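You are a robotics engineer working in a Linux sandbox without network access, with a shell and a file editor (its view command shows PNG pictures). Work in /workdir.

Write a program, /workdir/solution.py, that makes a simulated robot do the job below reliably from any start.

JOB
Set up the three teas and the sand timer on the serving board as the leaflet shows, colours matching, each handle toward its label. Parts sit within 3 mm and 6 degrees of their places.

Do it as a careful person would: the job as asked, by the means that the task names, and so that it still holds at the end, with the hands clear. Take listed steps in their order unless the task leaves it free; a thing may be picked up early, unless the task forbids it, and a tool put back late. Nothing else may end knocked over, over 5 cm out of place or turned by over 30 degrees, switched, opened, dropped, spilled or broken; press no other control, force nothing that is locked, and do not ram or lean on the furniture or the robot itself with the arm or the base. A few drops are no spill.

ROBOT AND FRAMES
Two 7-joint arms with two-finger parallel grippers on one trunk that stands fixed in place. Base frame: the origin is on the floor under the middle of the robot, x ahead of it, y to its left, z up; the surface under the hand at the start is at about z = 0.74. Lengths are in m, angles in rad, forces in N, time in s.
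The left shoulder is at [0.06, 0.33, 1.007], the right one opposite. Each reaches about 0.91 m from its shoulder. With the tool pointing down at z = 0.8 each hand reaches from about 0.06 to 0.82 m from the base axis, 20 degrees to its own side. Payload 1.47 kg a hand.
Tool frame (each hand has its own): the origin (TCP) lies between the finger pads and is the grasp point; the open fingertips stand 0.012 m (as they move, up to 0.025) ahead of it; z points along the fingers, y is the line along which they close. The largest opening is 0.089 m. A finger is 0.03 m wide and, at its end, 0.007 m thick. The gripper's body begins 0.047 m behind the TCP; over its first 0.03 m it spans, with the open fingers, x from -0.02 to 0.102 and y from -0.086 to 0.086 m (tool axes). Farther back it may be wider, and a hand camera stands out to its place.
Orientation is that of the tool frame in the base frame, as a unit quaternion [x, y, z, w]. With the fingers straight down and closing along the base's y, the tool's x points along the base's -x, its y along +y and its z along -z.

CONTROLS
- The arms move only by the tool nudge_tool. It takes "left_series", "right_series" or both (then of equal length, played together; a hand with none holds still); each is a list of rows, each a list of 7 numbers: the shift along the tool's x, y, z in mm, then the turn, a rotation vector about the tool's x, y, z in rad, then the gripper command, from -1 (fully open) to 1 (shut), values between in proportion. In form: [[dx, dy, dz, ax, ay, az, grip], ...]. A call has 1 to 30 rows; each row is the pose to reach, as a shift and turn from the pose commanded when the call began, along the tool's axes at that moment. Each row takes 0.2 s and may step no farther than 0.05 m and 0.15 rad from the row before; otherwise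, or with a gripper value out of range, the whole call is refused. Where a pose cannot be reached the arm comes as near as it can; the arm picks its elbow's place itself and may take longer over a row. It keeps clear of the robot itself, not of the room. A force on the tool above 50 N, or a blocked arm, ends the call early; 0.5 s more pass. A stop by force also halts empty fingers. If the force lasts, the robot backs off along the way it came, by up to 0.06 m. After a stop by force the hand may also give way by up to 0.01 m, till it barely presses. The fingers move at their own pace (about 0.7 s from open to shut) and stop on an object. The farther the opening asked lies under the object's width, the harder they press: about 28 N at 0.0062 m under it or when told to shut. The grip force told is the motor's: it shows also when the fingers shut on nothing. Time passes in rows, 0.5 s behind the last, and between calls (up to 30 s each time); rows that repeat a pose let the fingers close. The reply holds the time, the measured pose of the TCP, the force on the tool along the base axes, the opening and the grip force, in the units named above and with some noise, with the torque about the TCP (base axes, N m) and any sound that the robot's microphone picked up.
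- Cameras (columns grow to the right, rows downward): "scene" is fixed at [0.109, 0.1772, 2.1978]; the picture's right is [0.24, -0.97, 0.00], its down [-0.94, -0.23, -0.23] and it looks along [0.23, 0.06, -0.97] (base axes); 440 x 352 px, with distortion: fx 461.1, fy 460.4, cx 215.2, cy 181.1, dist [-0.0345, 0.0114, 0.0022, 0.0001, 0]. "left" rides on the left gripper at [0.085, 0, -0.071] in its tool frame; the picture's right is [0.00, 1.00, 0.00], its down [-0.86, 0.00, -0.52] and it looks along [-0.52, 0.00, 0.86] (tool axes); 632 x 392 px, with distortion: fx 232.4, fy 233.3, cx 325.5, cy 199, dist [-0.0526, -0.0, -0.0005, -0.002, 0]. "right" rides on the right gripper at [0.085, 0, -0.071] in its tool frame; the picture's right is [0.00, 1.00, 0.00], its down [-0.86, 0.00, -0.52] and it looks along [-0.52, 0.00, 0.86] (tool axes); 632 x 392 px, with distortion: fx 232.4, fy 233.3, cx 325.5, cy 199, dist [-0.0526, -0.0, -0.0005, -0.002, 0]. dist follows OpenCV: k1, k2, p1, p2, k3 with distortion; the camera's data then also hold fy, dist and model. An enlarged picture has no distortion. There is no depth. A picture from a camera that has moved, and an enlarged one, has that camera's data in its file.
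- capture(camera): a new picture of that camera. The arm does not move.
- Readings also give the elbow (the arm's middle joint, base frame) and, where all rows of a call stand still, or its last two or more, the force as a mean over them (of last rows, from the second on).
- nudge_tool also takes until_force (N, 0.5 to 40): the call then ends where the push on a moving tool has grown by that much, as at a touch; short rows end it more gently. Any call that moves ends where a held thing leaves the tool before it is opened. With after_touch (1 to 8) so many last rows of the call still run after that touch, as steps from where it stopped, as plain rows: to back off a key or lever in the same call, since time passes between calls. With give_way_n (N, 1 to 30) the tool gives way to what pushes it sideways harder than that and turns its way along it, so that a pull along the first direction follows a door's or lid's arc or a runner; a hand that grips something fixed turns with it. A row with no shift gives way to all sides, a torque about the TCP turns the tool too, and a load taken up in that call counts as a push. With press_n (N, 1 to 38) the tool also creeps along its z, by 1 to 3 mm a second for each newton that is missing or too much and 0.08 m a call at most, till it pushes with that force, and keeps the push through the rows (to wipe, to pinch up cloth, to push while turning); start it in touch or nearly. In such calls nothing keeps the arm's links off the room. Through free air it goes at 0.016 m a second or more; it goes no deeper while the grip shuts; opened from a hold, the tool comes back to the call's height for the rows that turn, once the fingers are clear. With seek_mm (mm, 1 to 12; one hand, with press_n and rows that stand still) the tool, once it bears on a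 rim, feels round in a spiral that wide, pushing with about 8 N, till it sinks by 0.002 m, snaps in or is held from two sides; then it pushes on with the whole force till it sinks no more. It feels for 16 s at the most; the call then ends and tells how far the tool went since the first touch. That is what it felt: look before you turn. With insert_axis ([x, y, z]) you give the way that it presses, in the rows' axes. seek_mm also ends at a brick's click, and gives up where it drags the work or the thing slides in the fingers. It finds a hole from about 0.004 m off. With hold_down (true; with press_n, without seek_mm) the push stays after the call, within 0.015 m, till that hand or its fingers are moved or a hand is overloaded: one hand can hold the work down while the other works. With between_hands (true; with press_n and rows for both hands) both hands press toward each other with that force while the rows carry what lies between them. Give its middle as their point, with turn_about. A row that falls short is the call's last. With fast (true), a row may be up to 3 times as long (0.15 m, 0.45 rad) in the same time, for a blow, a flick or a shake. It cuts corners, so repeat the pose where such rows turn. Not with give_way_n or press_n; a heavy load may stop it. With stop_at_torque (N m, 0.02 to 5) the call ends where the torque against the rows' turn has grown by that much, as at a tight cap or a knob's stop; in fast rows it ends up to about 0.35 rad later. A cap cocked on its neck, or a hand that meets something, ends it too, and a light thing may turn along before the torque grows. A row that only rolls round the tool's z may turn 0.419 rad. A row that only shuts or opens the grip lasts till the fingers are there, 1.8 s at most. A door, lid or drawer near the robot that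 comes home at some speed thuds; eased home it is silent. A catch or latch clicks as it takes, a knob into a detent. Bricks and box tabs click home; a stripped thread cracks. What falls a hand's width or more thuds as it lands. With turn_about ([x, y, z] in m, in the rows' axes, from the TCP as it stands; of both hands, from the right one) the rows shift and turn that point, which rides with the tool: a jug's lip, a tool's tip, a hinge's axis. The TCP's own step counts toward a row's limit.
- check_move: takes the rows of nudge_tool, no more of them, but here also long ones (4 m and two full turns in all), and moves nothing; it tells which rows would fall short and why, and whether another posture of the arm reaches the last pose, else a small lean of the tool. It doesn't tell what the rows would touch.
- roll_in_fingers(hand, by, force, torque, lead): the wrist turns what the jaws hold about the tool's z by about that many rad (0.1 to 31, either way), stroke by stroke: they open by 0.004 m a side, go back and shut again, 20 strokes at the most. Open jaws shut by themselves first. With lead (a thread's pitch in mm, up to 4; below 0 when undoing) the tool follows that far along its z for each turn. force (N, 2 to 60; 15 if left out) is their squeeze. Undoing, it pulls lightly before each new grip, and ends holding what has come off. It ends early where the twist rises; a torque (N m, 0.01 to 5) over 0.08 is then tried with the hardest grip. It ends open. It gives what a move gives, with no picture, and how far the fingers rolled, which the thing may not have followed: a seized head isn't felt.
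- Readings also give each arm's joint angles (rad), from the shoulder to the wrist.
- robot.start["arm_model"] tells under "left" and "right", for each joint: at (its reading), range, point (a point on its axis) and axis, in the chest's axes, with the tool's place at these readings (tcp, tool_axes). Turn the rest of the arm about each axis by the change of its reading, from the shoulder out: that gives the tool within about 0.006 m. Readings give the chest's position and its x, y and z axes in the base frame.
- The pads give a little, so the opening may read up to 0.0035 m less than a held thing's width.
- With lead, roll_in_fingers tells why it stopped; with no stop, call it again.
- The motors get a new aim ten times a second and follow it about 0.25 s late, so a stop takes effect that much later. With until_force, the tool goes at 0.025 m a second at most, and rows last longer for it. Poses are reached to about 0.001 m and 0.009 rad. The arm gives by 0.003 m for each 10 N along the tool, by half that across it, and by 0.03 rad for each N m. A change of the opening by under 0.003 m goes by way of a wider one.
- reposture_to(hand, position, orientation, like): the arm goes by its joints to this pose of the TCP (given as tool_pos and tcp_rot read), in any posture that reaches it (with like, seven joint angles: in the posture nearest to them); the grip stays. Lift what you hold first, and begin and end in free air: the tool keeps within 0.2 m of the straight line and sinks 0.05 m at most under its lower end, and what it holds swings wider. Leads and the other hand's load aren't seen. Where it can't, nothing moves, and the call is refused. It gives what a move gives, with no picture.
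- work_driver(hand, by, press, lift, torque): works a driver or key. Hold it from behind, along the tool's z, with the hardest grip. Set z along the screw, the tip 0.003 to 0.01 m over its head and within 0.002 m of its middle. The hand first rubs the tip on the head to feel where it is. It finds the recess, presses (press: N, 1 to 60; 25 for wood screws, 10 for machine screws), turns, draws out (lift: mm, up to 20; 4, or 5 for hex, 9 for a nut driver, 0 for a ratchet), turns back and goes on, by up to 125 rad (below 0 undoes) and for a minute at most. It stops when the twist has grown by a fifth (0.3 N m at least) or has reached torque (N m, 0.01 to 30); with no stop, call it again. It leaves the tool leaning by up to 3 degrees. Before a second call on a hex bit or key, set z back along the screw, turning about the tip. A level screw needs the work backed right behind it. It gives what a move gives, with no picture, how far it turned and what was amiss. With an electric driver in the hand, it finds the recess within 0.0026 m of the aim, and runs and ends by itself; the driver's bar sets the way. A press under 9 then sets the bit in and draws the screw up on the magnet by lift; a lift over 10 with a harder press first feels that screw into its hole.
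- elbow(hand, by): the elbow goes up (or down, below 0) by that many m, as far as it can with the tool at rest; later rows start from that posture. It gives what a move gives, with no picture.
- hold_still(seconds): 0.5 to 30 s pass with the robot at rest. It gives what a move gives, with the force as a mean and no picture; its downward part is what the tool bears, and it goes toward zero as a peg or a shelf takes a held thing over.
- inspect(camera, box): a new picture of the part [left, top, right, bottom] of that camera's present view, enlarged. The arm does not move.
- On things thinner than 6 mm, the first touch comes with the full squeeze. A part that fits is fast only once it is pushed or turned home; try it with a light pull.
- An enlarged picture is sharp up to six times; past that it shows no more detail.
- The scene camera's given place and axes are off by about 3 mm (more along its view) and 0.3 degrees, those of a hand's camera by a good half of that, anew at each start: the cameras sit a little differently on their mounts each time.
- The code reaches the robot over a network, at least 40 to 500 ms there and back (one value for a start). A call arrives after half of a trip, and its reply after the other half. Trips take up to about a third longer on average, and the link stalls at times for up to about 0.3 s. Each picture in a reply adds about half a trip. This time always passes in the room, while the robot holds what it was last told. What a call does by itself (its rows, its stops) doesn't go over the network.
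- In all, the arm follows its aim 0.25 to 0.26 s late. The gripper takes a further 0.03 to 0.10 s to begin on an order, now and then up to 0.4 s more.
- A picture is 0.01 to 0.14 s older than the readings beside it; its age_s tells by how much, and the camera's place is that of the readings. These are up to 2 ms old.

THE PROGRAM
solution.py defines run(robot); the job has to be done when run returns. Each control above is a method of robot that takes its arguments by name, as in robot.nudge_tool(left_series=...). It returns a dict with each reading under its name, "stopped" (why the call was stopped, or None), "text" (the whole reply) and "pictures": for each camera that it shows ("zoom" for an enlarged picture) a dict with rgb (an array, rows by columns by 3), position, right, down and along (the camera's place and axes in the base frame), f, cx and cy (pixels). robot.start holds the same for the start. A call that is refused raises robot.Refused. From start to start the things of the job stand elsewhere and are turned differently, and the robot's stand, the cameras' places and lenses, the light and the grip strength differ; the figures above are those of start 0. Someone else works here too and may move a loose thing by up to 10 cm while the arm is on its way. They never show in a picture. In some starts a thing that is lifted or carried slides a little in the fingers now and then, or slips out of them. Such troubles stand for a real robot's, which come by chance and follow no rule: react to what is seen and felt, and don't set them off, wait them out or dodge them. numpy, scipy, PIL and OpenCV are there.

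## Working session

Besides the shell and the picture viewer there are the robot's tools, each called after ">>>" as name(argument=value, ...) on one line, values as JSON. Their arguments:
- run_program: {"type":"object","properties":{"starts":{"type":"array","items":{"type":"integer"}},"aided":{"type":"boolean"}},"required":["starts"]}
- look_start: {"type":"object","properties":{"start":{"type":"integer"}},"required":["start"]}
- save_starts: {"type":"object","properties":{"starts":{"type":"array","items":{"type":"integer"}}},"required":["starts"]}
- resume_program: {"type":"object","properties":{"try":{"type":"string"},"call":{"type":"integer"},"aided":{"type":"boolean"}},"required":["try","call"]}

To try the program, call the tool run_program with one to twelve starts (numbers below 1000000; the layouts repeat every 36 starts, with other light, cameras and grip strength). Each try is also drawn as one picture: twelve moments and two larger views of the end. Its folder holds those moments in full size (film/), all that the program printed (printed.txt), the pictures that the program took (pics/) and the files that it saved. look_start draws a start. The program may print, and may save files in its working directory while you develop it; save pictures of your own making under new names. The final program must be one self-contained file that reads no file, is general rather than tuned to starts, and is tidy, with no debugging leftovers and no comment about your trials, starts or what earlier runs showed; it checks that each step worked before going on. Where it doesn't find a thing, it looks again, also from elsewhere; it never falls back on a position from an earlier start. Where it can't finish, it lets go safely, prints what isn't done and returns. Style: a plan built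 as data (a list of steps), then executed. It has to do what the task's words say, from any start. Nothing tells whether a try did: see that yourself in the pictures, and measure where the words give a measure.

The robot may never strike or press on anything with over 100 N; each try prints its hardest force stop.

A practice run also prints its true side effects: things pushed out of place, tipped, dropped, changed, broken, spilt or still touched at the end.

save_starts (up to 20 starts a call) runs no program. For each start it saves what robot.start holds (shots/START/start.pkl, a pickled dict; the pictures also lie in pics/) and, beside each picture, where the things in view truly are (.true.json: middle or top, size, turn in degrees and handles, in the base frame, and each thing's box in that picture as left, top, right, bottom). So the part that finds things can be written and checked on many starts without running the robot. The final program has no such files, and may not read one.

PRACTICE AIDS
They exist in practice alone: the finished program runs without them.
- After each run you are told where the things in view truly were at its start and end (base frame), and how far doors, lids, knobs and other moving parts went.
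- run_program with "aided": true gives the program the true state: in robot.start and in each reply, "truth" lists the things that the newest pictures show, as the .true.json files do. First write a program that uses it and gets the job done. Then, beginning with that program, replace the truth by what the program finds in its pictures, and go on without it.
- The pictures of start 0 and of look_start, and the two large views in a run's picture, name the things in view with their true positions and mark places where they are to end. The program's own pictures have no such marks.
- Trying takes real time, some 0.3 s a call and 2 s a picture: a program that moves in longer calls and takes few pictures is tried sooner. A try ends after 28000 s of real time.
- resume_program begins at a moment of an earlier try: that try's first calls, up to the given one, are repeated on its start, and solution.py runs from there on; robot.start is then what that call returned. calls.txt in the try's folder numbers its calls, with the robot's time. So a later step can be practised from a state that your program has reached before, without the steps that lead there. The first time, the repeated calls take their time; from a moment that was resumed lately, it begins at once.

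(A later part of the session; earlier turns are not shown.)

```bash
cd /workdir && cat src/30_finding.py src/40_planning.py
```

```text
# ---------------------------------------------------------------- finding things

TABLE_AREA = np.array([(0.18, -0.66), (1.12, 0.92)])
COLOURS = ("black", "green", "pink")
LANDMARKS = {"holder": [(29.1, 64)], "glass": [(29, 98), (26.6, 98)], "strainer": [(25.8, 59), (22, 59)],
             "lid": [(27, 10), (7, 26)], "timer": [(16, 76)]}
COLOURED_RIM = {"strainer": (24, 59), "lid": (19, 11.5)}
LYING_LEAN = {"glass": 87.6 * DEG, "strainer": 78.5 * DEG, "timer": 90 * DEG}
LEAST_MATCH = 0.4


class Chart:
    """The edges of several views laid on level planes over an area, to search for circles and lines."""
    CELL = 2 * MM

    def __init__(self, views, area):
        self.views, self.corner = views, area[0]
        self.shape = tuple(((area[1] - area[0]) / self.CELL).astype(int))
        self.planes = {}

    def plane(self, height):
        if height not in self.planes:
            total, count = np.zeros((*self.shape, 2), np.float32), np.zeros(self.shape, np.float32)
            for view in self.views:
                rgb, valid = view.rectified(self.corner, self.CELL, self.shape, TABLE_Z + height)
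                total += direction_field(contrast_field(rgb), view.noise) * valid[..., None]
                count += valid
            self.planes[height] = total / (count + 0.2)[..., None]
        return self.planes[height]

    def votes(self, rows):
        """For each cell, how well the edges (all at one height) show when they are centred on it."""
        half = int(np.abs(rows[:, :2]).max() / self.CELL) + 3
        kernel = np.zeros((2 * half + 1, 2 * half + 1, 2), np.float32)
        cells = np.round(rows[:, :2] / self.CELL).astype(int) + half
        tx, ty = rows[:, 3], rows[:, 4]
        np.add.at(kernel, tuple(cells.T), np.c_[tx * tx - ty * ty, -2 * tx * ty] / len(rows))
        field = self.plane(rows[0, 2])
        return sum(cv2.filter2D(field[..., i], -1, kernel[..., i], borderType=cv2.BORDER_CONSTANT) for i in (0, 1))

    def circle_votes(self, circles):
        return np.mean([self.votes(circle(r * MM, z * MM, 200)) for r, z in circles], axis=0)

    def peaks(self, votes, count, apart=15 * MM):
        """The table points with the most votes, each with its votes."""
        cells = np.argwhere((votes == maximum_filter(votes, int(2 * apart / self.CELL))) & (votes > 0.1))
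        cells = cells[np.argsort(-votes[tuple(cells.T)])[:count]]
        return [(np.r_[self.corner + cell * self.CELL, TABLE_Z], votes[tuple(cell)]) for cell in cells]

    def value(self, votes, points):
        return sample(votes, ((points[..., :2] - self.corner) / self.CELL)[..., ::-1])


def best_views(views, thing, count=3):
    """The views that show most of the thing, from nearest."""
    def worth(view):
        return view.shows(apply(thing.pose, thing.shape.edges(EZ)[::4, :3])).mean() / norm(view.eye - thing.top)

    return sorted(views, key=worth)[-count:]


def find_board(chart):
    """The board, from its row of rings."""
    big, small = chart.circle_votes([(31, 18), (35, 18)]), chart.circle_votes([(16.8, 18), (20.8, 18)])
    rings = np.c_[np.vstack([TEA_RINGS, TIMER_RING]), np.zeros(4)]
    guesses = []
    for point, _ in chart.peaks(big, 5):
        for ring in rings[:3]:
            poses = [upright(point, yaw) @ frame(-ring) for yaw in np.arange(0, 360, 0.5) * DEG]
            places = np.array([apply(pose, rings) for pose in poses])
            votes = chart.value(big, places[:, :3]).sum(axis=1) + chart.value(small, places[:, 3:])[:, 0]
            guesses.append((votes.max(), Thing("board", poses[np.argmax(votes)])))
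    guesses = [board for _, board in sorted(guesses, key=lambda guess: -guess[0])[:4]]
    return best_fit(chart.views, guesses, on_plane(5 * MM) + [swivel(EZ, 2 * DEG)])


def find_leaflet(chart):
    """The leaflet, from the line on which it stands and from the printed frames above that line."""
    lines = []
    for yaw in np.arange(-120, -60, 1.0) * DEG:
        along = upright((0, 0, 0), yaw)[:3, 0] * LEAFLET_HALF
        votes = chart.votes(polyline([-along, along], MM))
        lines += [(score, upright(point, yaw)) for point, score in chart.peaks(votes, 30, apart=5 * MM)]
    distinct = []
    for _, pose in sorted(lines, key=lambda pair: -pair[0]):
        if len(distinct) < 80 and all(norm(apply(other, pose[:3, 3]) / (0.05, 0.006, 1)) > 1 for other in distinct):
            distinct.append(inverse(pose))
    guesses = []
    for pose in map(inverse, distinct):
        shifts = np.arange(-50, 51, 1.5) * MM
        found = outlines(chart.views, Thing("leaflet", pose))
        support = sum(o.support(shifts[:, None, None] * o.flow(slide(pose[:3, 0], 1)[None], EZ), 1.5).sum(axis=1)
                      for o in found)
        guess = Thing("leaflet", pose @ frame(EX * shifts[np.argmax(support)]))
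        guesses.append((np.max(support) / (sum(map(len, found)) + 100), guess))
    guesses = [leaflet for _, leaflet in sorted(guesses, key=lambda pair: -pair[0])[:4]]
    return best_fit(chart.views, guesses, on_plane(10 * MM) + [swivel(EZ, 2 * DEG)])


def best_fit(views, guesses, freedoms):
    fits = [fit(best_views(views, guess, 4), guess, freedoms) for guess in guesses]
    thing, score = max(fits, key=lambda pair: pair[1], default=(None, 0))
    return thing if score > LEAST_MATCH else None


def table_colour(views):
    return np.median(np.vstack([view.rgb[::6, ::6].reshape(-1, 3) for view in views]), axis=0)


def colour_name(rgb, table):
    """Which tea colour some pixels have, under the light that the table's colour tells."""
    if len(rgb) < 5:
        return None
    red, green, blue = np.median(rgb, axis=0) / table
    if red > 1.35 * green and red > 0.35:
        return "pink"
    if green > 1.35 * red and green > 0.15:
        return "green"
    return "black" if green < 0.65 else None


def part_colour(views, part):
    radius, height = COLOURED_RIM[part.kind]
    points = apply(part.pose, circle(radius * MM, height * MM)[:, :3])
    return colour_name(np.vstack([view.colours(points) for view in views]), table_colour(views))


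def label_colours(views, board):
    """The colour of the label in front of each tea ring: the greenest, the reddest and the one between."""
    patch = np.array([(side * x, y, 0) for side in (-1, 1) for x in range(24, 30) for y in range(-5, 6)]) * MM
    redness = []
    for x, _ in TEA_RINGS:
        points = apply(board.pose, patch + (x, LABEL_Y, BOARD_FLOOR))
        red, green, _ = np.median(np.vstack([view.colours(points) for view in views]), axis=0)
        redness.append(red / green)
    return [("green", "black", "pink")[rank] for rank in np.argsort(np.argsort(redness))]


def find_parts(chart, wanted, known):
    """Standing parts for as many of the wanted (kind, colour) pairs as show clear of the known things."""
    wanted, candidates = list(wanted), []
    for kind in dict.fromkeys(kind for kind, _ in wanted):
        for point, _ in chart.peaks(chart.circle_votes(LANDMARKS[kind]), 14):
            guess = Thing(kind, upright(point))
            if not any(overlap(guess, thing) for thing in known):
                views = best_views(chart.views, guess)
                part, score = fit(views, guess, on_plane(4 * MM), known)
                part.colour = part_colour(views, part) if kind in COLOURED_RIM else None
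                candidates.append((score, part))
    found = []
    for score, part in sorted(candidates, key=lambda pair: -pair[0]):
        if score > LEAST_MATCH and (part.kind, part.colour) in wanted \
                and not any(overlap(part, other) for other in found):
            wanted.remove((part.kind, part.colour))
            found.append(fit_handle(best_views(chart.views, part, 2), part)[0] if part.kind == "holder" else part)
    return found


def fallen_votes(chart, kind):
    """The poses, over the origin, in which a fallen part may rest, each with the chart's votes for it."""
    shape = SHAPES[kind]
    yield frame(turn=EY * DEG), chart.circle_votes(np.add(LANDMARKS[kind], (0, BOARD_FLOOR / MM)))
    for heading in np.arange(0, 360, 10) * DEG if kind in LYING_LEAN else []:
        pose = upright((0, 0, 0), heading) @ frame(turn=EY * LYING_LEAN[kind]) @ frame(-EZ * shape.height / 2)
        pose = shifted(pose, -EZ * apply(pose, shape.skin)[:, 2].min())
        eye = apply(inverse(pose), EZ)
        rows = shape.edges(eye)
        rows = rows[~shape.hides(rows[:, :3], eye)]
        points, tangents = apply(pose, rows[:, :3]), rows[:, 3:] @ pose[:3, :3].T
        points[:, 2] = shape.radius
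        yield pose, chart.votes(np.c_[points, tangents])


def find_fallen(chart, kind, colour, known):
    """A part that lies on its side, or has come to rest on the board; None unless one shows clearly."""
    terrain, guesses = Terrain(known), []
    for pose, votes in fallen_votes(chart, kind):
        for point, count in chart.peaks(votes, 8):
            guess = Thing(kind, shifted(pose, point), colour)
            rise = terrain.intrusion(apply(guess.pose, guess.shape.skin[::20]), 0) - TABLE_MARGIN
            if rise < BOARD_TOP:
                guesses.append((count, guess.at(shifted(guess.pose, EZ * max(rise, 0)))))
    fits = []
    for _, guess in sorted(guesses, key=lambda pair: -pair[0])[:20]:
        views = best_views(chart.views, guess)
        guess = search(views, guess, on_plane(12 * MM) + [swivel(EZ, 10 * DEG)], known)
        part, score = fit(views, guess, guess.leeway(5 * MM), known)
        if score > 0.45 and (colour is None or part_colour(views, part) == colour):
            fits.append((score, fit_handle(views, part)[0] if kind == "holder" else part))
    return max(fits, key=lambda pair: pair[0], default=(0, None))[1]


def sighting(view, part, things):
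    """Where, in the camera's frame, a picture shows the middle of a part's top; None unless it shows clearly."""
    others = [thing for thing in things if thing is not part]
    if Outline(view, part, others).share > 0.75:
        seen, score = fit([view], part, on_plane(6 * MM) + [slide(unit(part.top - view.eye), 6 * MM)], others)
        if score > 0.55:
            return apply(inverse(view.pose), seen.top)
    return None


def calibrate(cameras, views, parts, things):
    """Corrects the cameras' mounts and the parts' places so that all sightings of the parts agree."""
    spreads = np.r_[([2 * MM] * 3 + [0.2 * DEG] * 3) * len(cameras), [5 * MM] * 2 * len(parts)]
    starts = [part.pose for part in parts]
    sightings = [(view, part, point) for view in views for part in parts
                 if (point := sighting(view, part, things)) is not None]

    def sighting_misfit(view, part, point):
        gap, distance = apply(inverse(view.pose), part.top) - point, norm(point)
        across = np.cross(gap, unit(point)) / (0.1 * MM + 0.3 * distance / view.focus[0])
        return np.r_[across, gap @ unit(point) / (0.5 * MM * (distance / 0.15) ** 3)]

    def misfit(errors):
        mount_errors, shifts = np.split(errors * spreads, [6 * len(cameras)])
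        for camera, error in zip(cameras, mount_errors.reshape(-1, 6)):
            camera.mount = frame(error[:3], error[3:])
        for part, start, shift in zip(parts, starts, shifts.reshape(-1, 2)):
            part.pose = shifted(start, (*shift, 0))
        return np.concatenate([errors / 2] + list(itertools.starmap(sighting_misfit, sightings)))

    misfit(least_squares(misfit, np.zeros(len(spreads)), loss="soft_l1").x)


def overlap(part, thing):
    """Whether a part standing on the table would be inside another thing."""
    x, y, _ = apply(inverse(thing.pose), part.foot)
    if thing.kind == "board":
        return abs(x) < BOARD_HALF[0] and abs(y) < BOARD_HALF[1]
    if thing.kind == "leaflet":
        return abs(x) < LEAFLET_HALF and 0 < y < 2 * LEAFLET_DEPTH
    return norm((part.foot - thing.foot)[:2]) < 0.8 * (part.shape.radius + thing.shape.radius)


# ---------------------------------------------------------------- planning grasps and routes

SHOULDERS = {"left": np.array([0.06, 0.33, 1.007]), "right": np.array([0.06, -0.33, 1.007])}
UPPER_ARM, FOREARM, FOREARM_SKEW = 0.2977, 0.3512, 12.75 * DEG
WRIST_BACK, WRIST_ASIDE, WRIST_NEAREST, WRIST_REACH = 0.247, 0.076, 0.21, 0.634
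MOST_TWIST, LEAST_BEND = 150 * DEG, 22 * DEG
CRUISE_Z = TABLE_Z + 0.115
ROUTE_MARGIN, TABLE_MARGIN = 16 * MM, 5 * MM
LAST_RESORT = 10.0
CLOSENESS_COSTS = {2 * MM: np.inf, 4 * MM: LAST_RESORT, 8 * MM: 1.0, ROUTE_MARGIN: 0.3}
TILTS = np.array([0, 5, 10, 15, 20, 25, 30, 35, 40, 45, 50, 55, -5, -10, -15, -20]) * DEG
RIGHTING_TILTS = np.array([45, 50, 55, 60, 65, 70, 75, 80, -35, -40, -45, -50, -55, -60]) * DEG
AZIMUTHS = np.arange(0, 360, 10) * DEG
RELAY_COST = 1.5


@dataclass(frozen=True)
class Grip:
    """Where a kind of part is held: its width there, and the band of heights that the pads may cover."""
    width: float
    low: float
    high: float
    tilt_cost: float

    @property
    def approach(self):
        return self.width + 16 * MM

    @property
    def release(self):
        return self.width + 10 * MM


GRIPS = {"holder": Grip(58 * MM, 30 * MM, 62 * MM, 2.0), "glass": Grip(57.5 * MM, 68 * MM, 98 * MM, 2.0),
         "strainer": Grip(52 * MM, 50 * MM, 59 * MM, 4.0), "lid": Grip(14 * MM, 14 * MM, 27 * MM, 4.0),
         "timer": Grip(32 * MM, 54 * MM, 76 * MM, 3.0)}


def attitude(azimuth, tilt):
    """The tool pointing down with its camera toward the azimuth, the fingers leaning that way by the tilt."""
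    return frame(turn=EZ * azimuth) @ frame(turn=EX * np.pi) @ frame(turn=EY * tilt)


def azimuth_of(hand):
    return np.arctan2(hand[..., 0, 1], -hand[..., 1, 1])


def tilt_of(hand):
    return np.arctan2(hand[..., 2, 0], -hand[..., 2, 2])


@functools.cache
def grasp_in_part(kind, tilt):
    """The tool's pose in a part's frame that puts the part's axis through the middle of the pads' cover."""
    grip, turned = GRIPS[kind], attitude(0, tilt)
    tip = fingertip(grip.width)
    pad = apply(turned, grid((-15 * MM, 0, tip - 36 * MM), (15 * MM, 0, tip), 0.5 * MM))
    rise = grip.low - pad[:, 2].min()
    return shifted(turned, (-pad[pad[:, 2] + rise < grip.high, 0].mean(), 0, rise))


@functools.cache
def hand_skin(*openings):
    """Points all over the hand, at these openings, and over the wrist behind it."""
    boxes = np.unique(np.vstack([hand_boxes(opening) for opening in openings]), axis=0)
    faces = [points[np.isclose(points[:, None], box).any(axis=(1, 2))]
             for box in boxes for points in [grid(*box, 9 * MM if box[0, 2] > -0.06 else 14 * MM)]]
    return np.vstack(faces + [circle(0.052, -back, 16)[:, :3] for back in np.arange(0.16, 0.31, 0.025)])


def wrist_of(hands, side):
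    flange = hands[..., :3, 3] - WRIST_BACK * hands[..., :3, 2]
    inward = np.cross(np.cross(hands[..., :3, 2], SHOULDERS[side] - flange), hands[..., :3, 2])
    return flange + WRIST_ASIDE * unit(inward)


def stretch_of(hands, side):
    return norm(wrist_of(hands, side) - SHOULDERS[side])


def bend_of(hands, side):
    """The angle between the forearm and the tool with the elbow up; near zero the wrist would flip over."""
    span = wrist_of(hands, side) - SHOULDERS[side]
    stretch = norm(span)
    at_wrist = np.arccos(np.clip((FOREARM ** 2 + stretch ** 2 - UPPER_ARM ** 2) / (2 * FOREARM * stretch), -1, 1))
    pitch = (np.arcsin(span[..., 2] / stretch) - at_wrist - FOREARM_SKEW)[..., None]
    forearm = unit(span * (1, 1, 0)) * np.cos(pitch) + EZ * np.sin(pitch)
    return np.arccos((forearm * hands[..., :3, 2]).sum(axis=-1))


def strain_of(hands, side):
    """What tool poses cost for lying near, or a little beyond, the limits that the arm is kept within."""
    stretch, twist = stretch_of(hands, side), np.abs(polar(hands, side)[3])
    excess = np.max([(stretch - WRIST_REACH) / (8 * MM), (WRIST_NEAREST - stretch) / (15 * MM),
                     (LEAST_BEND - bend_of(hands, side)) / (7 * DEG), (twist - MOST_TWIST) / (12 * DEG)], axis=0)
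    ease = 0.03 * twist ** 2 + 15 * (stretch - 0.61).clip(0)
    return np.where(excess < 1, ease + LAST_RESORT * (excess > 0.1), np.inf)


def polar(hands, side):
    """The tool's distance and bearing from the shoulder, its height, its twist from that bearing and its tilt."""
    x, y, _ = np.moveaxis(hands[..., :3, 3] - SHOULDERS[side], -1, 0)
    bearing = np.arctan2(y, x)
    return np.array([np.hypot(x, y), bearing, hands[..., 2, 3], wrap(azimuth_of(hands) - bearing), tilt_of(hands)])


def from_polar(side, distance, bearing, height, twist, tilt):
    """The tool's pose for such figures, drawn in toward the shoulder where it would be out of reach."""
    outward = np.array([np.cos(bearing), np.sin(bearing), 0])
    hand = shifted(attitude(bearing + twist, tilt), SHOULDERS[side] * (1, 1, 0) + distance * outward + height * EZ)
    for _ in range(3):
        hand = shifted(hand, -outward * max(stretch_of(hand, side) - WRIST_REACH, 0))
    return hand


def body_points(hands, side, skin):
    """The skin carried by each tool pose, and the underside of the forearm."""
    wrists = wrist_of(hands, side)
    back = unit(SHOULDERS[side] - wrists)
    axes = np.stack([back, unit(np.cross(EZ, back)), np.broadcast_to(EZ, back.shape)], axis=1)
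    along, across = grid((-0.05, -0.05), (0.3, 0.05), 0.02).T
    forearm = np.c_[along, across, -np.sqrt(0.055 ** 2 - across ** 2)] @ axes + wrists[:, None]
    carried = skin @ hands[:, :3, :3].swapaxes(1, 2) + hands[:, None, :3, 3]
    return np.concatenate([carried, forearm], axis=1, dtype=np.float32)


class Terrain:
    """The height of the things over each cell of the table."""
    CELL = 2 * MM
    CORNER, SHAPE = (0.1, -0.75), (530, 880)

    def __init__(self, things):
        self.heights, self.widened = np.zeros(self.SHAPE, np.float32), {}
        for thing in things:
            points = apply(thing.pose, thing.shape.skin)
            np.maximum.at(self.heights, self.cells(points), points[:, 2].astype(np.float32))

    def cells(self, points):
        return tuple(((points[..., i] - self.CORNER[i]) / self.CELL).astype(int).clip(0, self.SHAPE[i] - 1)
                     for i in (0, 1))

    def intrusion(self, points, margin):
        """How far each set of points has to rise to keep that margin from all things, and clear of the table."""
        if margin not in self.widened:
            disc = cv2.getStructuringElement(cv2.MORPH_ELLIPSE, (2 * round(margin / self.CELL) + 1,) * 2)
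            self.widened[margin] = np.maximum(cv2.dilate(self.heights, disc) + margin, TABLE_Z + TABLE_MARGIN)
        return (self.widened[margin][self.cells(points)] - points[..., 2]).max(axis=-1)

    def room(self, points):
        """The distance from points on the table to the nearest thing."""
        free = (self.heights == 0).astype(np.uint8)
        return cv2.distanceTransform(free, cv2.DIST_L2, 5)[self.cells(points)] * self.CELL


def hover_rise(hands, side, skin, terrain):
    """How far tool poses have to rise before they may move sideways."""
    points = body_points(hands, side, skin)
    return np.maximum(terrain.intrusion(points, ROUTE_MARGIN), CRUISE_Z - points[..., 2].min(axis=1)).clip(0)


def stance_costs(hands, side, part, things):
    """What it costs to hold a part, where it stands or is to stand, from each of the tool poses."""
    grip = GRIPS[part.kind]
    terrain = Terrain([thing for thing in things if not shares_axis(thing, part)])
    costs = strain_of(hands, side)
    usable = np.flatnonzero(np.isfinite(costs))
    if len(usable):
        points = body_points(hands[usable], side, hand_skin(grip.width, grip.approach))
        intrusions = {margin: terrain.intrusion(points, margin) for margin in CLOSENESS_COSTS}
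        lowest = apply(part.pose, part.shape.skin[::40])
        rise = max(Terrain(things).intrusion(lowest, ROUTE_MARGIN) + 10 * MM, CRUISE_Z - lowest[:, 2].min())
        raised = hands[usable].copy()
        raised[:, 2, 3] += np.maximum(intrusions[ROUTE_MARGIN], rise)
        costs[usable] = np.maximum(costs[usable], strain_of(raised, side))
        for margin, cost in CLOSENESS_COSTS.items():
            costs[usable[intrusions[margin] > 0]] += cost
    return costs


def shares_axis(thing, part):
    return thing.kind in GRIPS and norm((thing.foot - part.foot)[:2]) < 15 * MM


def grasp_table(side, part, tilts, things):
    """The grasps of a part by tilt and azimuth, as tool poses in its frame, and their costs."""
    turns = np.array([upright((0, 0, 0), azimuth) for azimuth in AZIMUTHS])
    hands = part.pose @ np.array([turns @ grasp_in_part(part.kind, tilt) for tilt in tilts])
    if part.lies:
        lowest = (hands[..., 2, :3] @ hand_skin(GRIPS[part.kind].width).T).min(axis=-1) + hands[..., 2, 3]
        hands[..., 2, 3] += (TABLE_Z + TABLE_MARGIN + MM - lowest).clip(0, 13 * MM)
    costs = stance_costs(hands.reshape(-1, 4, 4), side, part, things).reshape(hands.shape[:2])
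    costs[np.abs(hands[..., 2, 1]) > 6 * DEG] = np.inf
    if part.kind == "holder":
        beside_handle = np.abs(np.cos(AZIMUTHS))
        costs += np.where(beside_handle < 0.65, 0.6 * beside_handle ** 2, np.inf)
    return inverse(part.pose) @ hands, costs + GRIPS[part.kind].tilt_cost / 2 * tilts[:, None] ** 2


@dataclass
class Transfer:
    """One arm takes a part with a grasp (a tool pose in the part's frame) and sets it down at a goal."""
    cost: float
    side: str
    part: Thing
    grasp: np.ndarray
    goal: Thing


def plan_transfer(side, part, goal, things):
    """The cheapest way for one arm to bring a part to the goal; a holder keeps to the goal's yaw."""
    others = [thing for thing in things if thing is not part]
    tilts = RIGHTING_TILTS if part.lies else TILTS
    grasps, taking = grasp_table(side, part, tilts, others)
    if np.isfinite(taking).any():
        setting = grasp_table(side, goal, tilts, others)[1]
        taking = taking + (setting if part.kind == "holder" else setting.min(axis=1, keepdims=True))
    best = np.unravel_index(np.argmin(taking), taking.shape)
    return Transfer(taking[best], side, part, grasps[best], goal)


def cheapest(transfers):
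    return min(transfers, key=lambda transfer: transfer.cost)


def free_spots(things, table, near, count=4):
    """Roomy places on the known part of the table (a convex outline) that lie close to all the given points."""
    spots = np.array([(*spot, TABLE_Z) for spot in grid(*TABLE_AREA, 0.015)
                      if cv2.pointPolygonTest(table, tuple(spot), False) > 0])
    room = Terrain(things).room(spots)
    far = np.max([norm((spots - point)[:, :2]) for point in near], axis=0)
    worth = np.where(room > 0.045, np.minimum(room, 0.085) - (far - 0.62).clip(0) - 0.02 * far, -np.inf)
    chosen = []
    while len(chosen) < count and np.isfinite(worth.max()):
        chosen.append(spots[np.argmax(worth)])
        worth[norm(spots - chosen[-1]) < 0.05] = -np.inf
    return chosen


def plan_relay(part, goal, things, table):
    """The cheapest way to bring a part to a free spot from which it can go on to the goal."""
    others = [thing for thing in things if thing is not part]
    best = Transfer(np.inf, "left", part, np.eye(4), goal)
    ends = [min(SHOULDERS.values(), key=lambda shoulder: norm(shoulder - end.foot)) for end in (part, goal)]
    for spot in free_spots(others, table, ends + [SHOULDERS["left"]]):
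        for yaw in np.arange(0, 360, 45) * DEG if part.kind == "holder" else [0.0]:
            stop = part.at(upright(spot, yaw))
            if Terrain(others).intrusion(apply(stop.pose, stop.shape.skin[::7]) + EZ * 6 * MM, 10 * MM) > 0:
                continue
            first = cheapest(plan_transfer(side, part, stop, things) for side in SHOULDERS)
            if first.cost + RELAY_COST < best.cost:
                first.cost += RELAY_COST + cheapest(plan_transfer(side, stop, goal, others) for side in SHOULDERS).cost
                best = cheapest([best, first])
    return best


def plan_route(side, start, goal, skin, terrain):
    """Tool poses that lead from one hovering pose to another, rising over what lies between; None if none do."""
    ends = np.array([polar(start, side), polar(goal, side)])
    shares = np.linspace(0, 1, 41)
    for lift in np.arange(0, 0.3, 0.015):
        raised = ends + (0, 0, lift, 0, 0)
        corners = np.vstack([ends[0], raised, ends[1]])
        figures = np.transpose([np.interp(shares, (0, 0.1, 0.9, 1), column) for column in corners.T])
        route = np.array([from_polar(side, *row) for row in figures])
        across = route[4:-4]
        if bend_of(across, side).min() > 0.6 * LEAST_BEND and \
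                terrain.intrusion(body_points(across, side, skin), ROUTE_MARGIN - 2 * MM).max() <= 0:
            return [*route[1:-1], goal]
    return None
```

```bash
cd /workdir && cat src/50_arm.py
```

```text
# ---------------------------------------------------------------- the arms

TOUCH = 3


class Setback(Exception):
    """Something did not go as planned; the step may be tried again."""


def shake(pose, other):
    """The distance and the angle between two poses."""
    between = inverse(pose) @ other
    return norm(between[:3, 3]), norm(turn_of(between))


def blend(pose, other, share):
    between = inverse(pose) @ other
    return pose @ frame(share * between[:3, 3], share * turn_of(between))


def eased(path, pace):
    """Poses, one for each row, that run along the path at up to that pace, starting and ending gently."""
    lengths = [max(distance / pace, angle / 0.13, 1e-6) for distance, angle in map(shake, path, path[1:])]
    marks = np.r_[0, np.cumsum(lengths)]
    time = np.linspace(0, 1, int(1.5 * marks[-1]) + 3)[1:]
    places = np.interp(marks[-1] * time ** 2 * (3 - 2 * time), marks, np.arange(len(path)))
    pieces = np.minimum(places.astype(int), len(path) - 2)
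    return [blend(path[piece], path[piece + 1], place - piece) for piece, place in zip(pieces, places)]


class Arm:
    """One arm with its gripper and camera. aim is the pose last commanded, pose the one measured."""

    def __init__(self, robot, side):
        self.robot, self.side = robot, side
        self.read(robot.start)
        self.aim, self.grip, self.camera = self.pose, -1.0, Camera()
        self.lens = View(robot.start["pictures"][side], Camera(), self.opening)
        self.part = self.hold = self.dropped = None

    def read(self, reply):
        turn = Rotation.from_quat(reply[f"{self.side}_tcp_rot"]).as_rotvec()
        self.pose, self.opening = frame(reply[f"{self.side}_tool_pos"], turn), reply[f"{self.side}_width"]
        self.joints = reply[f"{self.side}_joint angles"]
        self.reply = reply  #DBG

    @property
    def load(self):
        """The held part, where it is now."""
        return self.part.at(self.pose @ self.hold)

    @property
    def skin(self):
        """Points all over the hand and what it holds, in the tool frame."""
        hand = hand_skin(round(self.opening, 2))
        return np.vstack([hand, apply(self.hold, self.part.shape.skin[::30])]) if self.part else hand

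    def command(self, control, **arguments):
        """Calls one of the robot's controls; reads from the reply where the arm is and whether it kept its load."""
        try:
            reply = getattr(self.robot, control)(**arguments)
        except self.robot.Refused as refusal:
            raise Setback(f"the {self.side} arm refuses: {refusal}") from refusal
        self.read(reply)
        if self.part and self.opening < GRIPS[self.part.kind].width - 8 * MM:
            self.aim, self.dropped, self.part = self.pose, self.load, None
            raise Setback(f"the {self.dropped} slipped out of the fingers")
        return reply

    def series(self, poses):
        steps = [inverse(self.aim) @ pose for pose in poses]
        return {f"{self.side}_series": [[*map(float, np.r_[step[:3, 3] / MM, turn_of(step)]), self.grip]
                                        for step in steps]}

    def can_follow(self, path):
        reply = self.robot.check_move(**self.series(path))
        if f"{self.side} hand would fall short" in reply: debug('SHORT', reply['text'][:400])  #DBG
        return f"{self.side} hand would fall short" not in reply

    def follow(self, path, pace=0.04, **stop):
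        """Moves through the poses; tells whether it got to the end without being stopped."""
        poses = eased([self.aim, *path], pace)
        for chunk in np.array_split(poses, -(-len(poses) // 30)):
            reply = self.command("nudge_tool", **self.series(chunk), **stop)
            distance, angle = shake(self.pose, chunk[-1])
            if reply["stopped"] or distance > 8 * MM or angle > 3 * DEG:
                if not stop or 'as asked' not in str(reply['stopped']): debug('STOP', reply['stopped'], distance, angle, reply[f'{self.side}_joint angles'], reply['text'][:300])  #DBG
                self.aim = self.pose
                return False
            self.aim = blend(chunk[-1], self.pose, 0.2)
        return True

    def move(self, *path, pace=0.04, **stop):
        if not self.follow(path, pace, **stop):
            raise Setback(f"the {self.side} arm was stopped on its way")

    def set_opening(self, opening):
        self.grip = float(np.clip(1 - 2 * opening / MAX_OPENING, -1, 1))
        self.command("nudge_tool", **self.series([self.aim] * 3))

    def reposture(self, goal):
        """Goes to a pose in the plain posture: the elbow up, in the upright plane through the wrist."""
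        _, bearing, _, twist, _ = polar(goal, self.side)
        sign = np.sign(SHOULDERS[self.side][1])
        _, lean, swing, elbow, _, wrist, _ = self.joints
        like = [-sign * bearing, lean * np.cos(swing), 0, elbow, 0, abs(wrist), sign * twist]
        self.command("reposture_to", hand=self.side, position=goal[:3, 3].tolist(), like=[*map(float, like)],
                     orientation=Rotation.from_rotvec(turn_of(goal)).as_quat().tolist())
        self.aim = blend(goal, self.pose, 0.5)

    def cruise(self, route):
        """Follows a route through free air, in legs between which the elbow's drift is taken back."""
        change = np.abs(polar(route[-1], self.side) - polar(self.aim, self.side))
        for leg in np.array_split(route, int((change / (0.25, 0.8, 1, 0.8, 0.6)).max()) + 1):
            if not self.can_follow(leg[::-3][::-1]):
                raise Setback(f"the {self.side} arm can't follow its route")
            self.move(*leg)
            if abs(self.joints[2]) > 18 * DEG:
                self.reposture(self.aim)

    def look(self, points=None):
        """A picture: the whole view, or the part of it that holds the points, enlarged."""
        if points is None:
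            picture = self.robot.capture(camera=self.side)["pictures"][self.side]
        else:
            pixels = self.lens.project(apply(self.lens.hand @ inverse(self.pose), points)).clip(0, self.lens.size)
            low, high = pixels.min(axis=0), pixels.max(axis=0)
            size = np.clip(((high - low + 16) / self.lens.size).max(), 1 / 5, 1) * self.lens.size
            corner = np.clip((low + high - size) / 2, 0, self.lens.size - size)
            box = np.r_[corner, corner + size].astype(int).tolist()
            picture = self.robot.inspect(camera=self.side, box=box)["pictures"]["zoom"]
        view = View(picture, self.camera, self.opening)
        self.camera.compare(view.given, self.pose)
        self.pose = view.hand
        return view
```

```bash
cd /workdir && cat src/60_job.py
```

```text
# ---------------------------------------------------------------- the job

@dataclass(frozen=True)
class Fit:
    """How a kind of part sits on the kind below it: the heights, over that one's foot, of its own foot
    when it is home and when it is about to enter, and how far off the middle it may be aimed."""
    below: str
    home: float
    mouth: float
    play: float = 0.0


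FITS = {"holder": Fit("board", BOARD_FLOOR, 19 * MM), "timer": Fit("board", BOARD_FLOOR, 20.5 * MM),
        "glass": Fit("holder", 16 * MM, 64 * MM, 1.1 * MM), "strainer": Fit("glass", 53 * MM, 98 * MM, 1.1 * MM),
        "lid": Fit("strainer", 52 * MM, 59 * MM, 0.5 * MM)}
RINGS = np.vstack([TEA_RINGS, TIMER_RING])
PARTS = [("holder", None)] * 3 + [("glass", None)] * 3 + [("timer", None)] + \
    list(itertools.product(("strainer", "lid"), COLOURS))
LOOKOUT_Z = 1.24
LOOKOUTS = {"left": [(0.46, 0.3), (0.76, 0.3), (0.73, 0.58), (0.46, 0.6)],
            "right": [(0.46, -0.3), (0.76, -0.3), (0.72, -0.02), (0.46, 0.0)]}
OTHER_ANGLES = [(0.0, 0.0), (0.07, 0.12), (-0.07, -0.1)]
PARKING = {"left": (0.36, 0.58), "right": (0.36, -0.58)}
NUDGES = np.array([(0, 0), (0, 0), (0.9, 0), (-0.9, 0), (0, 0.9), (0, -0.9), (1.8, 0), (-1.8, 0)]) * MM
MOST_OFFSET, MOST_GAP, MOST_TURN = 2.4 * MM, 2.5 * MM, 3 * DEG
ATTEMPTS = 6


@dataclass(frozen=True)
class Step:
    """One part goes to its seat on one ring of the board."""
    kind: str
    ring: int
    colour: str | None = None

    def __str__(self):
        return f"{self.colour or ''} {self.kind} on ring {self.ring + 1}".strip()


def lookout(side, x, y):
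    """The tool's pose from which its camera looks down on the table from high over that point, or near it."""
    hand = attitude(0, 15 * DEG)
    return from_polar(side, *polar(shifted(hand, np.array([x, y, LOOKOUT_Z]) - apply(hand, CAMERA_AT)), side))


def around(point, radius, high=0.0):
    return np.vstack([circle(radius, z, 12)[:, :3] for z in (0, high)]) + point


class Table:
    """What is known of the things on the table, and the arms that look at them and move them."""

    def __init__(self, robot):
        self.arms = {side: Arm(robot, side) for side in SHOULDERS}
        self.things, self.seated = [], {}
        self.board = self.outline = self.labels = self.working = None

    def others(self, *things):
        return [thing for thing in self.things if thing not in things]

    def loose(self):
        return [thing for thing in self.others(*self.seated.values()) if thing.kind in GRIPS]

    def missing(self):
        """The kind and colour of each part that is neither known to be on the table nor in a hand."""
        known = self.things + [arm.part for arm in self.arms.values() if arm.part]
        return list((Counter(PARTS) - Counter((thing.kind, thing.colour) for thing in known)).elements())

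    def support(self, step):
        below = FITS[step.kind].below
        return self.board if below == "board" else self.seated[below, step.ring]

    def place(self, step):
        """The step's part as it should sit when the job is done."""
        height, below = 0.0, step.kind
        while below != "board":
            height, below = height + FITS[below].home, FITS[below].below
        return Thing(step.kind, self.board.pose @ frame((*RINGS[step.ring], height)), step.colour)

    def goal(self, step):
        """The step's part as near to its place as the part below it allows."""
        place, support, fitting = self.place(step), self.support(step), FITS[step.kind]
        astray = (apply(support.pose, EZ * fitting.mouth) - place.foot) * (1, 1, 0) * (support is not self.board)
        return place.at(shifted(place.pose, unit(astray) * max(norm(astray) - fitting.play, 0)))

    # Moving about

    def use(self, side):
        """The arm on that side, with the other one out of its way."""
        if self.working not in (None, side):
            self.park()
        self.working = side
        return self.arms[side]

    def park(self):
        self.travel(self.arms[self.working], lookout(self.working, *PARKING[self.working]))

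    def hover(self, arm, hand):
        """The pose straight above a tool pose from which the arm may move sideways."""
        return shifted(hand, EZ * hover_rise(hand[None], arm.side, arm.skin, Terrain(self.things))[0])

    def near_hover(self, arm, hand):
        """A hovering pose within reach, above a tool pose or drawn in from it."""
        for _ in range(3):
            hand = from_polar(arm.side, *polar(self.hover(arm, hand), arm.side))
        return hand

    def rise(self, arm):
        arm.move(self.hover(arm, arm.aim), pace=0.02)

    def travel(self, arm, goal):
        """Moves over the things to a hovering pose."""
        route = plan_route(arm.side, arm.aim, goal, arm.skin, Terrain(self.things))
        if not route:
            raise Setback(f"the {arm.side} arm finds no way")
        arm.cruise(route)

    def straighten(self, arm):
        """Takes an arm high up and then, in its plain posture, to its parking place."""
        distance, bearing, height, twist, tilt = polar(arm.aim, arm.side)
        arm.follow([from_polar(arm.side, distance, bearing, z, twist, tilt) for z in np.linspace(height, 1.15, 6)])
        arm.reposture(lookout(arm.side, *PARKING[arm.side]))

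    # Looking

    def survey(self, shift):
        """Looks over the whole table, finds the things and corrects the cameras' mounts on them."""
        for arm in self.arms.values():
            self.straighten(arm)
        views = self.overview("left", shift) + self.overview("right", shift)
        chart = Chart(views, TABLE_AREA)
        furniture = [find_board(chart), find_leaflet(chart)]
        if not all(furniture):
            raise Setback("the board and the leaflet are not both to be seen")
        self.board, self.things = furniture[0], furniture + find_parts(chart, PARTS, furniture)
        debug('found', len(self.things))  #DBG
        self.seek_everywhere(OTHER_ANGLES[1:])
        landmarks = [thing for thing in self.things if thing.kind in ("strainer", "lid", "glass")]
        close = self.circle_round("right", landmarks) + self.circle_round("left", landmarks)
        calibrate([arm.camera for arm in self.arms.values()], views + close, landmarks, self.things)
        for thing in self.others(*landmarks):
            thing.pose = fit(best_views(views, thing), thing, on_plane(5 * MM), self.others(thing))[0].pose
        for arm in self.arms.values(): debug('mount', arm.camera.mount[:3, 3] / MM, turn_of(arm.camera.mount) / DEG)  #DBG
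        self.labels = label_colours(best_views(views, self.board), self.board)
        points = np.vstack([apply(thing.pose, thing.shape.skin[::50]) for thing in self.things])
        self.outline = cv2.convexHull(points[:, :2].astype(np.float32))

    def overview(self, side, shift):
        arm, views = self.use(side), []
        for x, y in np.add(LOOKOUTS[side], shift):
            self.travel(arm, lookout(side, x, y))
            views.append(arm.look(around((x + 0.14, y, TABLE_Z), 0.31)))
        return views

    def circle_round(self, side, parts):
        """Close pictures from all sides of a part in easy reach, at best of a strainer, whose rim is sharpest."""
        def drawback(part):
            return 5 * (polar(part.pose, side)[0] - 0.52) ** 2 + (0 if part.kind == "strainer" else 0.1)

        arm, views = self.use(side), []
        for part in sorted(parts, key=drawback)[:3]:
            bearing, sightings = polar(part.pose, side)[1], 0
            for twist, aside in ((-120, 0), (0, 0.11), (0, -0.11), (120, 0)):
                hand = self.near_hover(arm, shifted(attitude(bearing + twist * DEG, 0), part.top) @ frame(EY * aside))
                if strain_of(hand, side) < LAST_RESORT:
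                    self.travel(arm, hand)
                    views.append(arm.look(around(part.foot, part.shape.radius + 0.01, part.shape.height)))
                    sightings += sighting(views[-1], part, self.things) is not None
            if sightings >= 3:
                break
        return views

    def screens(self, arm, thing):
        """The things that may hide a thing from an arm's camera."""
        return self.others(thing) + ([arm.load] if arm.part else [])

    def share_seen(self, arm, view, thing):
        return Outline(view, thing, self.screens(arm, thing)).share

    def move_board(self, pose):
        """Notes a new pose for the board, and for what sits on it."""
        change = pose @ inverse(self.board.pose)
        for thing in [self.board, *self.seated.values()]:
            thing.pose = change @ thing.pose

    def remeasure(self, arm, view, thing):
        """Updates a thing's pose from a picture; tells whether it still shows about there."""
        screens = self.screens(arm, thing)
        fitted, score = fit([view], thing, thing.leeway(4 * MM), screens)
        debug('     ', thing, 'moved', (fitted.foot - thing.foot)[:2] / MM, 'score %.2f share %.2f' % (score, self.share_seen(arm, view, thing)), level=1 if score < .5 else 2)  #DBG
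        if score < LEAST_MATCH:
            return False
        if thing is self.board:
            self.move_board(fitted.pose)
        else:
            thing.pose = fitted.pose
        return True

    def review(self, arm, point):
        """Checks that the loose parts round a point still stand where they stood, and seeks those that don't."""
        view = arm.look()
        moved = [part for part in self.loose() if norm((part.foot - point)[:2]) < 0.22
                 and self.share_seen(arm, view, part) > 0.7 and not self.remeasure(arm, view, part)]
        if moved:
            self.things = self.others(*moved)
            self.seek(arm, moved[0].foot)
            raise Setback(f"the {moved[0]} is not where it was")

    def look_down(self, arm, point, radius):
        """A chart of the table round a point, from two pictures taken high above it."""
        views = []
        for aside in (-0.06, 0.06):
            self.travel(arm, lookout(arm.side, max(point[0] - 0.08, 0.4), point[1] + aside))
            views.append(arm.look(around((*point[:2], TABLE_Z), radius)))
        return Chart(views, point[:2] + [[-radius], [radius]])

    def find_missing(self, chart):
        """Adds those of the missing parts that a chart shows, standing or fallen."""
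        debug('   missing', self.missing())  #DBG
        self.things += find_parts(chart, self.missing(), self.things)
        for kind, colour in self.missing():
            if part := find_fallen(chart, kind, colour, self.things):
                debug('   fallen', part, part.middle, 'lean %.0f' % (lean_of(part.pose) / DEG))  #DBG
                note_truth('fallen', part)  #DBG
                self.things.append(part)

    def seek(self, arm, point):
        """Looks for the missing parts round a point."""
        self.find_missing(self.look_down(arm, point, 0.22))

    def seek_everywhere(self, shifts):
        """Looks over the whole table, from other angles each time, as long as parts are missing."""
        for shift in shifts:
            if self.missing():
                debug('   seek everywhere')  #DBG
                self.find_missing(Chart(self.overview("left", shift) + self.overview("right", shift), TABLE_AREA))

    def review_board(self, arm):
        """Finds the board anew, and forgets the seated parts that no longer show on it."""
        chart = self.look_down(arm, self.board.foot, 0.32)
        board = find_board(chart)
        if board:
            self.move_board(board.pose)
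        for key, part in reversed(list(self.seated.items())):
            covered = any(shares_axis(other, part) and other.foot[2] > part.foot[2] for other in self.things)
            if not covered: debug('     final', part, *[f'{(f.foot - part.foot) / MM} {sc:.2f}' for f, sc in [fit(chart.views, part, on_plane(4 * MM), self.others(part))]])  #DBG
            if not covered and fit(chart.views, part, on_plane(4 * MM), self.others(part))[1] < LEAST_MATCH:
                self.things.remove(self.seated.pop(key))
        debug('   seek board', board and board.foot, self.missing())  #DBG

    # Taking and setting down

    def take(self, transfer):
        """Picks a part up and lifts it clear."""
        arm, part, grip = self.use(transfer.side), transfer.part, GRIPS[transfer.part.kind]
        arm.set_opening(grip.approach)
        self.travel(arm, self.hover(arm, part.pose @ transfer.grasp))
        self.review(arm, part.foot)
        over = grip.high - grip.low + 12 * MM
        arm.move(shifted(part.pose @ transfer.grasp, EZ * over), pace=0.01, until_force=2 * TOUCH)
        view = arm.look(apply(part.pose, part.shape.skin[::20]))
        if not self.remeasure(arm, view, part):
            self.things.remove(part)
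            self.rise(arm)
            self.seek(arm, part.foot)
            raise Setback(f"the {part} is not under the hand")
        hand = part.pose @ transfer.grasp
        part.pose = with_handle([view], part).pose
        note_truth('pre-grasp', part)  #DBG
        arm.move(shifted(hand, EZ * (over - 6 * MM)), hand, pace=5 * MM, until_force=2 * TOUCH)
        arm.set_opening(0)
        debug('   gripped', arm.opening, 'pose err', (arm.pose - hand)[:3, 3] / MM)  #DBG
        if abs(arm.opening - grip.width) > 4 * MM:
            raise Setback(f"the fingers missed the {part}")
        arm.part, arm.hold = part, inverse(arm.pose) @ part.pose
        arm.hold[1, 3] = 0
        self.things.remove(part)
        self.rise(arm)
        self.check_load(arm)
        return arm

    def check_load(self, arm, also=np.zeros((0, 3))):
        """Measures how the part hangs in the fingers, from a picture that also shows some other points."""
        view = arm.look(np.vstack([also, apply(arm.load.pose, arm.part.shape.skin[::20])]))
        load, score = fit_load(view, arm.load)
        debug('   in hand w', arm.opening, apply(inverse(frame(arm.load.foot, EZ * azimuth_of(arm.pose))), load.foot) / MM, 'pitch %.1f' % (turn_of(load.pose @ inverse(arm.load.pose)) @ arm.pose[:3, 1] / DEG), '%.2f' % score)  #DBG
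        if score > 0.3:
            arm.hold = inverse(arm.pose) @ with_handle([view], load).pose
        note_truth('in hand', arm.load)  #DBG
        return view

    def stance(self, arm, goal, any_yaw):
        """The turn about its axis with which the held part is best set down at the goal."""
        turns = np.array([upright((0, 0, 0), yaw) for yaw in (AZIMUTHS if any_yaw else [0])])
        costs = stance_costs(goal.pose @ turns @ inverse(arm.hold), arm.side, goal, self.things)
        if not np.isfinite(costs.min()):
            raise Setback(f"the {arm.side} arm can't reach the place of the {goal}")
        return turns[np.argmin(costs)]

    def lower(self, arm, pose, entry):
        """Lowers the held part from that height onto a pose, by touch; tells how far above it the part stopped.

        A part that comes down off the middle is eased up and set down again.
        """
        hand = pose @ inverse(arm.hold)
        free = arm.follow([shifted(hand, EZ * entry)], pace=5 * MM, until_force=TOUCH)
        debug('   entry err', (arm.load.foot - pose[:3, 3]) / MM)  #DBG
        for _ in range(4):
            if free and arm.follow([shifted(hand, EZ * 3 * MM)], pace=(1.5 * MM + entry / 20), until_force=TOUCH):
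                arm.follow([shifted(hand, -EZ * 4 * MM)], pace=1.5 * MM, until_force=TOUCH)
            gap = arm.load.foot - pose[:3, 3]
            debug('   touch', gap / MM, arm.reply['stopped'] and 'stop')  #DBG
            if gap[2] > MOST_GAP or norm(gap[:2]) < 0.8 * MM:
                break
        return gap[2]

    def let_go(self, arm, height):
        """Opens the fingers round the part, whose foot rests at that height, and rises off it."""
        part, grip = arm.part, GRIPS[arm.part.kind]
        part.pose = upright((*arm.load.foot[:2], height), yaw_of(arm.load.pose))
        arm.set_opening(grip.release)
        arm.part = None
        self.things.append(part)
        arm.move(shifted(arm.aim, EZ * (grip.high - grip.low + 15 * MM)), pace=8 * MM)
        return part

    def put_aside(self, arm, goal, any_yaw):
        """Sets the held part down on a free spot of the table."""
        pose = goal.pose @ self.stance(arm, goal, any_yaw)
        self.travel(arm, self.hover(arm, pose @ inverse(arm.hold)))
        self.review(arm, goal.foot)
        self.check_load(arm)
        if self.lower(arm, pose, 10 * MM) > 4 * MM:
            raise Setback(f"something is under the {goal}")
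        self.let_go(arm, TABLE_Z)
        self.rise(arm)

    def find_seat(self, arm, step, turn):
        """Brings the held part over its seat, after a look at the seat from the side."""
        support = self.support(step)
        hand = self.goal(step).pose @ turn @ inverse(arm.hold)
        aside = hand[:3, 1] * 0.07 * np.sign(hand[:3, 1] @ (arm.pose - hand)[:3, 3])
        for _ in range(2):
            self.travel(arm, self.near_hover(arm, shifted(hand, aside)))
            view = arm.look(around(self.goal(step).foot, 0.11))
            if self.remeasure(arm, view, self.board) and self.remeasure(arm, view, support):
                return self.travel(arm, self.hover(arm, self.goal(step).pose @ turn @ inverse(arm.hold)))
            aside = -aside
        self.review_board(arm)
        raise Setback(f"the {support} is not where it was")

    def seat(self, arm, step):
        """Sets the held part on its seat and looks whether it sits right."""
        support, entry = self.support(step), FITS[step.kind].mouth - FITS[step.kind].home
        turn = self.stance(arm, self.goal(step), step.kind != "holder")
        self.find_seat(arm, step, turn)
        for nudge in NUDGES:
            goal = self.goal(step)
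            arm.move(shifted(goal.pose @ turn @ inverse(arm.hold), EZ * (entry + 18 * MM)), pace=0.015)
            view = self.check_load(arm, around(goal.foot + EZ * entry, 0.04))
            seen = self.share_seen(arm, view, support) > (0.1 if support is self.board else 0.3)
            if seen and not self.remeasure(arm, view, support):
                raise Setback(f"the {support} is not where it was")
            pose = shifted(self.goal(step).pose @ turn, attitude(azimuth_of(arm.pose), 0)[:3, :2] @ nudge)
            if self.lower(arm, pose, entry + 1.5 * MM) < MOST_GAP:
                break
        else:
            raise Setback(f"the {arm.part} does not go in")
        part = self.let_go(arm, pose[2, 3])
        if not self.sits_right(arm, step, part):
            raise Setback(f"the {part} does not sit right")
        self.seated[step.kind, step.ring] = part

    def sits_right(self, arm, step, part):
        """Whether the rising hand sees the part at the step's place, a holder with its handle toward the label."""
        place, region = self.place(step), around(part.foot, part.shape.radius + 0.03, part.shape.height)
        view, turn = arm.look(region), 0.0
        seen = self.remeasure(arm, view, part)
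        self.rise(arm)
        if part.kind == "holder":
            part.pose = with_handle([view, arm.look(region)], part, least=0).pose
            turn = abs(wrap(yaw_of(part.pose) - yaw_of(place.pose)))
        debug('   seated', seen, 'vs ring', (part.foot - place.foot) / MM, 'turn %.1f' % (turn / DEG))  #DBG
        note_truth('seated', part)  #DBG
        return seen and norm(part.foot - place.foot) < MOST_OFFSET and turn < MOST_TURN

    # Steps

    def choose(self, step):
        """The transfer that serves the step best; equal parts are shared out among the rings that still need one."""
        if (step.kind, step.colour) in self.missing():
            self.seek_everywhere(OTHER_ANGLES)
        parts = [part for part in self.loose() if (part.kind, part.colour) == (step.kind, step.colour)]
        parts = [part for part in parts if shares_axis(part, self.place(step))] or parts
        if not parts:
            raise Setback(f"no {step.kind} is to be seen")
        steps = [step] + [Step(step.kind, ring) for ring in range(3)
                          if ring != step.ring and (step.kind, ring) not in self.seated][:len(parts) - 1]
        transfers = [[cheapest(plan_transfer(side, part, self.place(each), self.things) for side in self.arms)
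                      for part in parts] for each in steps]
        costs = np.minimum([[transfer.cost for transfer in row] for row in transfers], 2 * RELAY_COST)
        return transfers[0][linear_sum_assignment(costs)[1][0]]

    def perform(self, step):
        """Brings the step's part to its seat, by way of a free spot on the table where that is easier."""
        transfer = self.choose(step)
        if transfer.cost > RELAY_COST + 0.3:
            relay = plan_relay(transfer.part, transfer.goal, self.things, self.outline)
            if relay.cost < transfer.cost:
                debug('relay', step, relay.side, 'cost %.1f' % relay.cost, 'tilt %.0f' % (tilt_of(relay.grasp) / DEG), relay.part.foot, relay.goal.foot)  #DBG
                self.put_aside(self.take(relay), relay.goal, step.kind != "holder")
                transfer = cheapest(plan_transfer(side, relay.part, transfer.goal, self.things) for side in self.arms)
        if not np.isfinite(transfer.cost):
            raise Setback(f"the {transfer.part} is out of reach")
        debug(step, transfer.side, 'cost %.1f' % transfer.cost, 'tilt %.0f' % (tilt_of(transfer.grasp) / DEG), transfer.part.foot)  #DBG
        self.seat(self.take(transfer), step)

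    def free_hand(self, arm, attempt):
        """Leaves the arm empty-handed and above everything, with what it held standing on a free spot."""
        arm.set_opening(0 if arm.part else arm.opening + 10 * MM)
        self.rise(arm)
        if arm.dropped:
            point, arm.dropped = arm.dropped.foot, None
            self.seek(arm, point)
        elif arm.part:
            spots = free_spots(self.things, self.outline, [SHOULDERS[arm.side]])
            self.put_aside(arm, arm.part.at(upright(spots[attempt % len(spots)])), True)

    def recover(self):
        """Frees the working arm and gives it its plain posture again; tells whether that went well."""
        arm = self.arms[self.working]
        for attempt in range(4):
            try:
                self.free_hand(arm, attempt)
                self.straighten(arm)
                return True
            except Setback as setback:
                print(setback)
        return False

    def withdraw(self):
        """Takes the working hand clear; what it still holds is first lowered straight down until it rests."""
        arm = self.arms[self.working]
        with contextlib.suppress(Setback):
            if arm.part:
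                arm.follow([shifted(arm.aim, EZ * (TABLE_Z - 4 * MM - arm.load.foot[2]))], 4 * MM, until_force=TOUCH)
                self.let_go(arm, arm.load.foot[2])
            self.rise(arm)
            self.park()


def with_handle(views, part, least=0.3):
    """A holder turned a little, to where the pictures show its handle that clearly; any other part as it is."""
    if part.kind == "holder":
        turned, score = fit_handle(views, part, span=20 * DEG)
        debug('      handle %.1f %.2f' % (wrap(yaw_of(turned.pose) - yaw_of(part.pose)) / DEG, score))  #DBG
        if score > least:
            return turned
    return part


def make_plan(table):
    """The leaflet's steps: holders, glasses, strainers, lids, then the timer."""
    teas = [Step(kind, ring, colour if kind in COLOURED_RIM else None)
            for kind in ("holder", "glass", "strainer", "lid") for ring, colour in enumerate(table.labels)]
    return teas + [Step("timer", 3)]


def execute(table, plan):
    """Works through the plan, trying a step again after a setback; returns the steps that are not done."""
    setbacks = Counter()
    while (left := [step for step in plan if (step.kind, step.ring) not in table.seated]) \
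            and setbacks[left[0]] < ATTEMPTS:
        try:
            table.perform(left[0])
            if len(left) == 1:
                table.review_board(table.use("left"))
        except Setback as setback:
            print(f"{left[0]}: {setback}")
            setbacks[left[0]] += 1
            if not table.recover():
                break
    return left


def run(robot):
    table = Table(robot)
    for shift in OTHER_ANGLES:
        try:
            table.survey(shift)
            break
        except Setback as setback:
            print(f"survey: {setback}")
    else:
        return print("not done: all steps")
    for step in execute(table, make_plan(table)):
        print(f"not done: {step}")
    table.withdraw()
```

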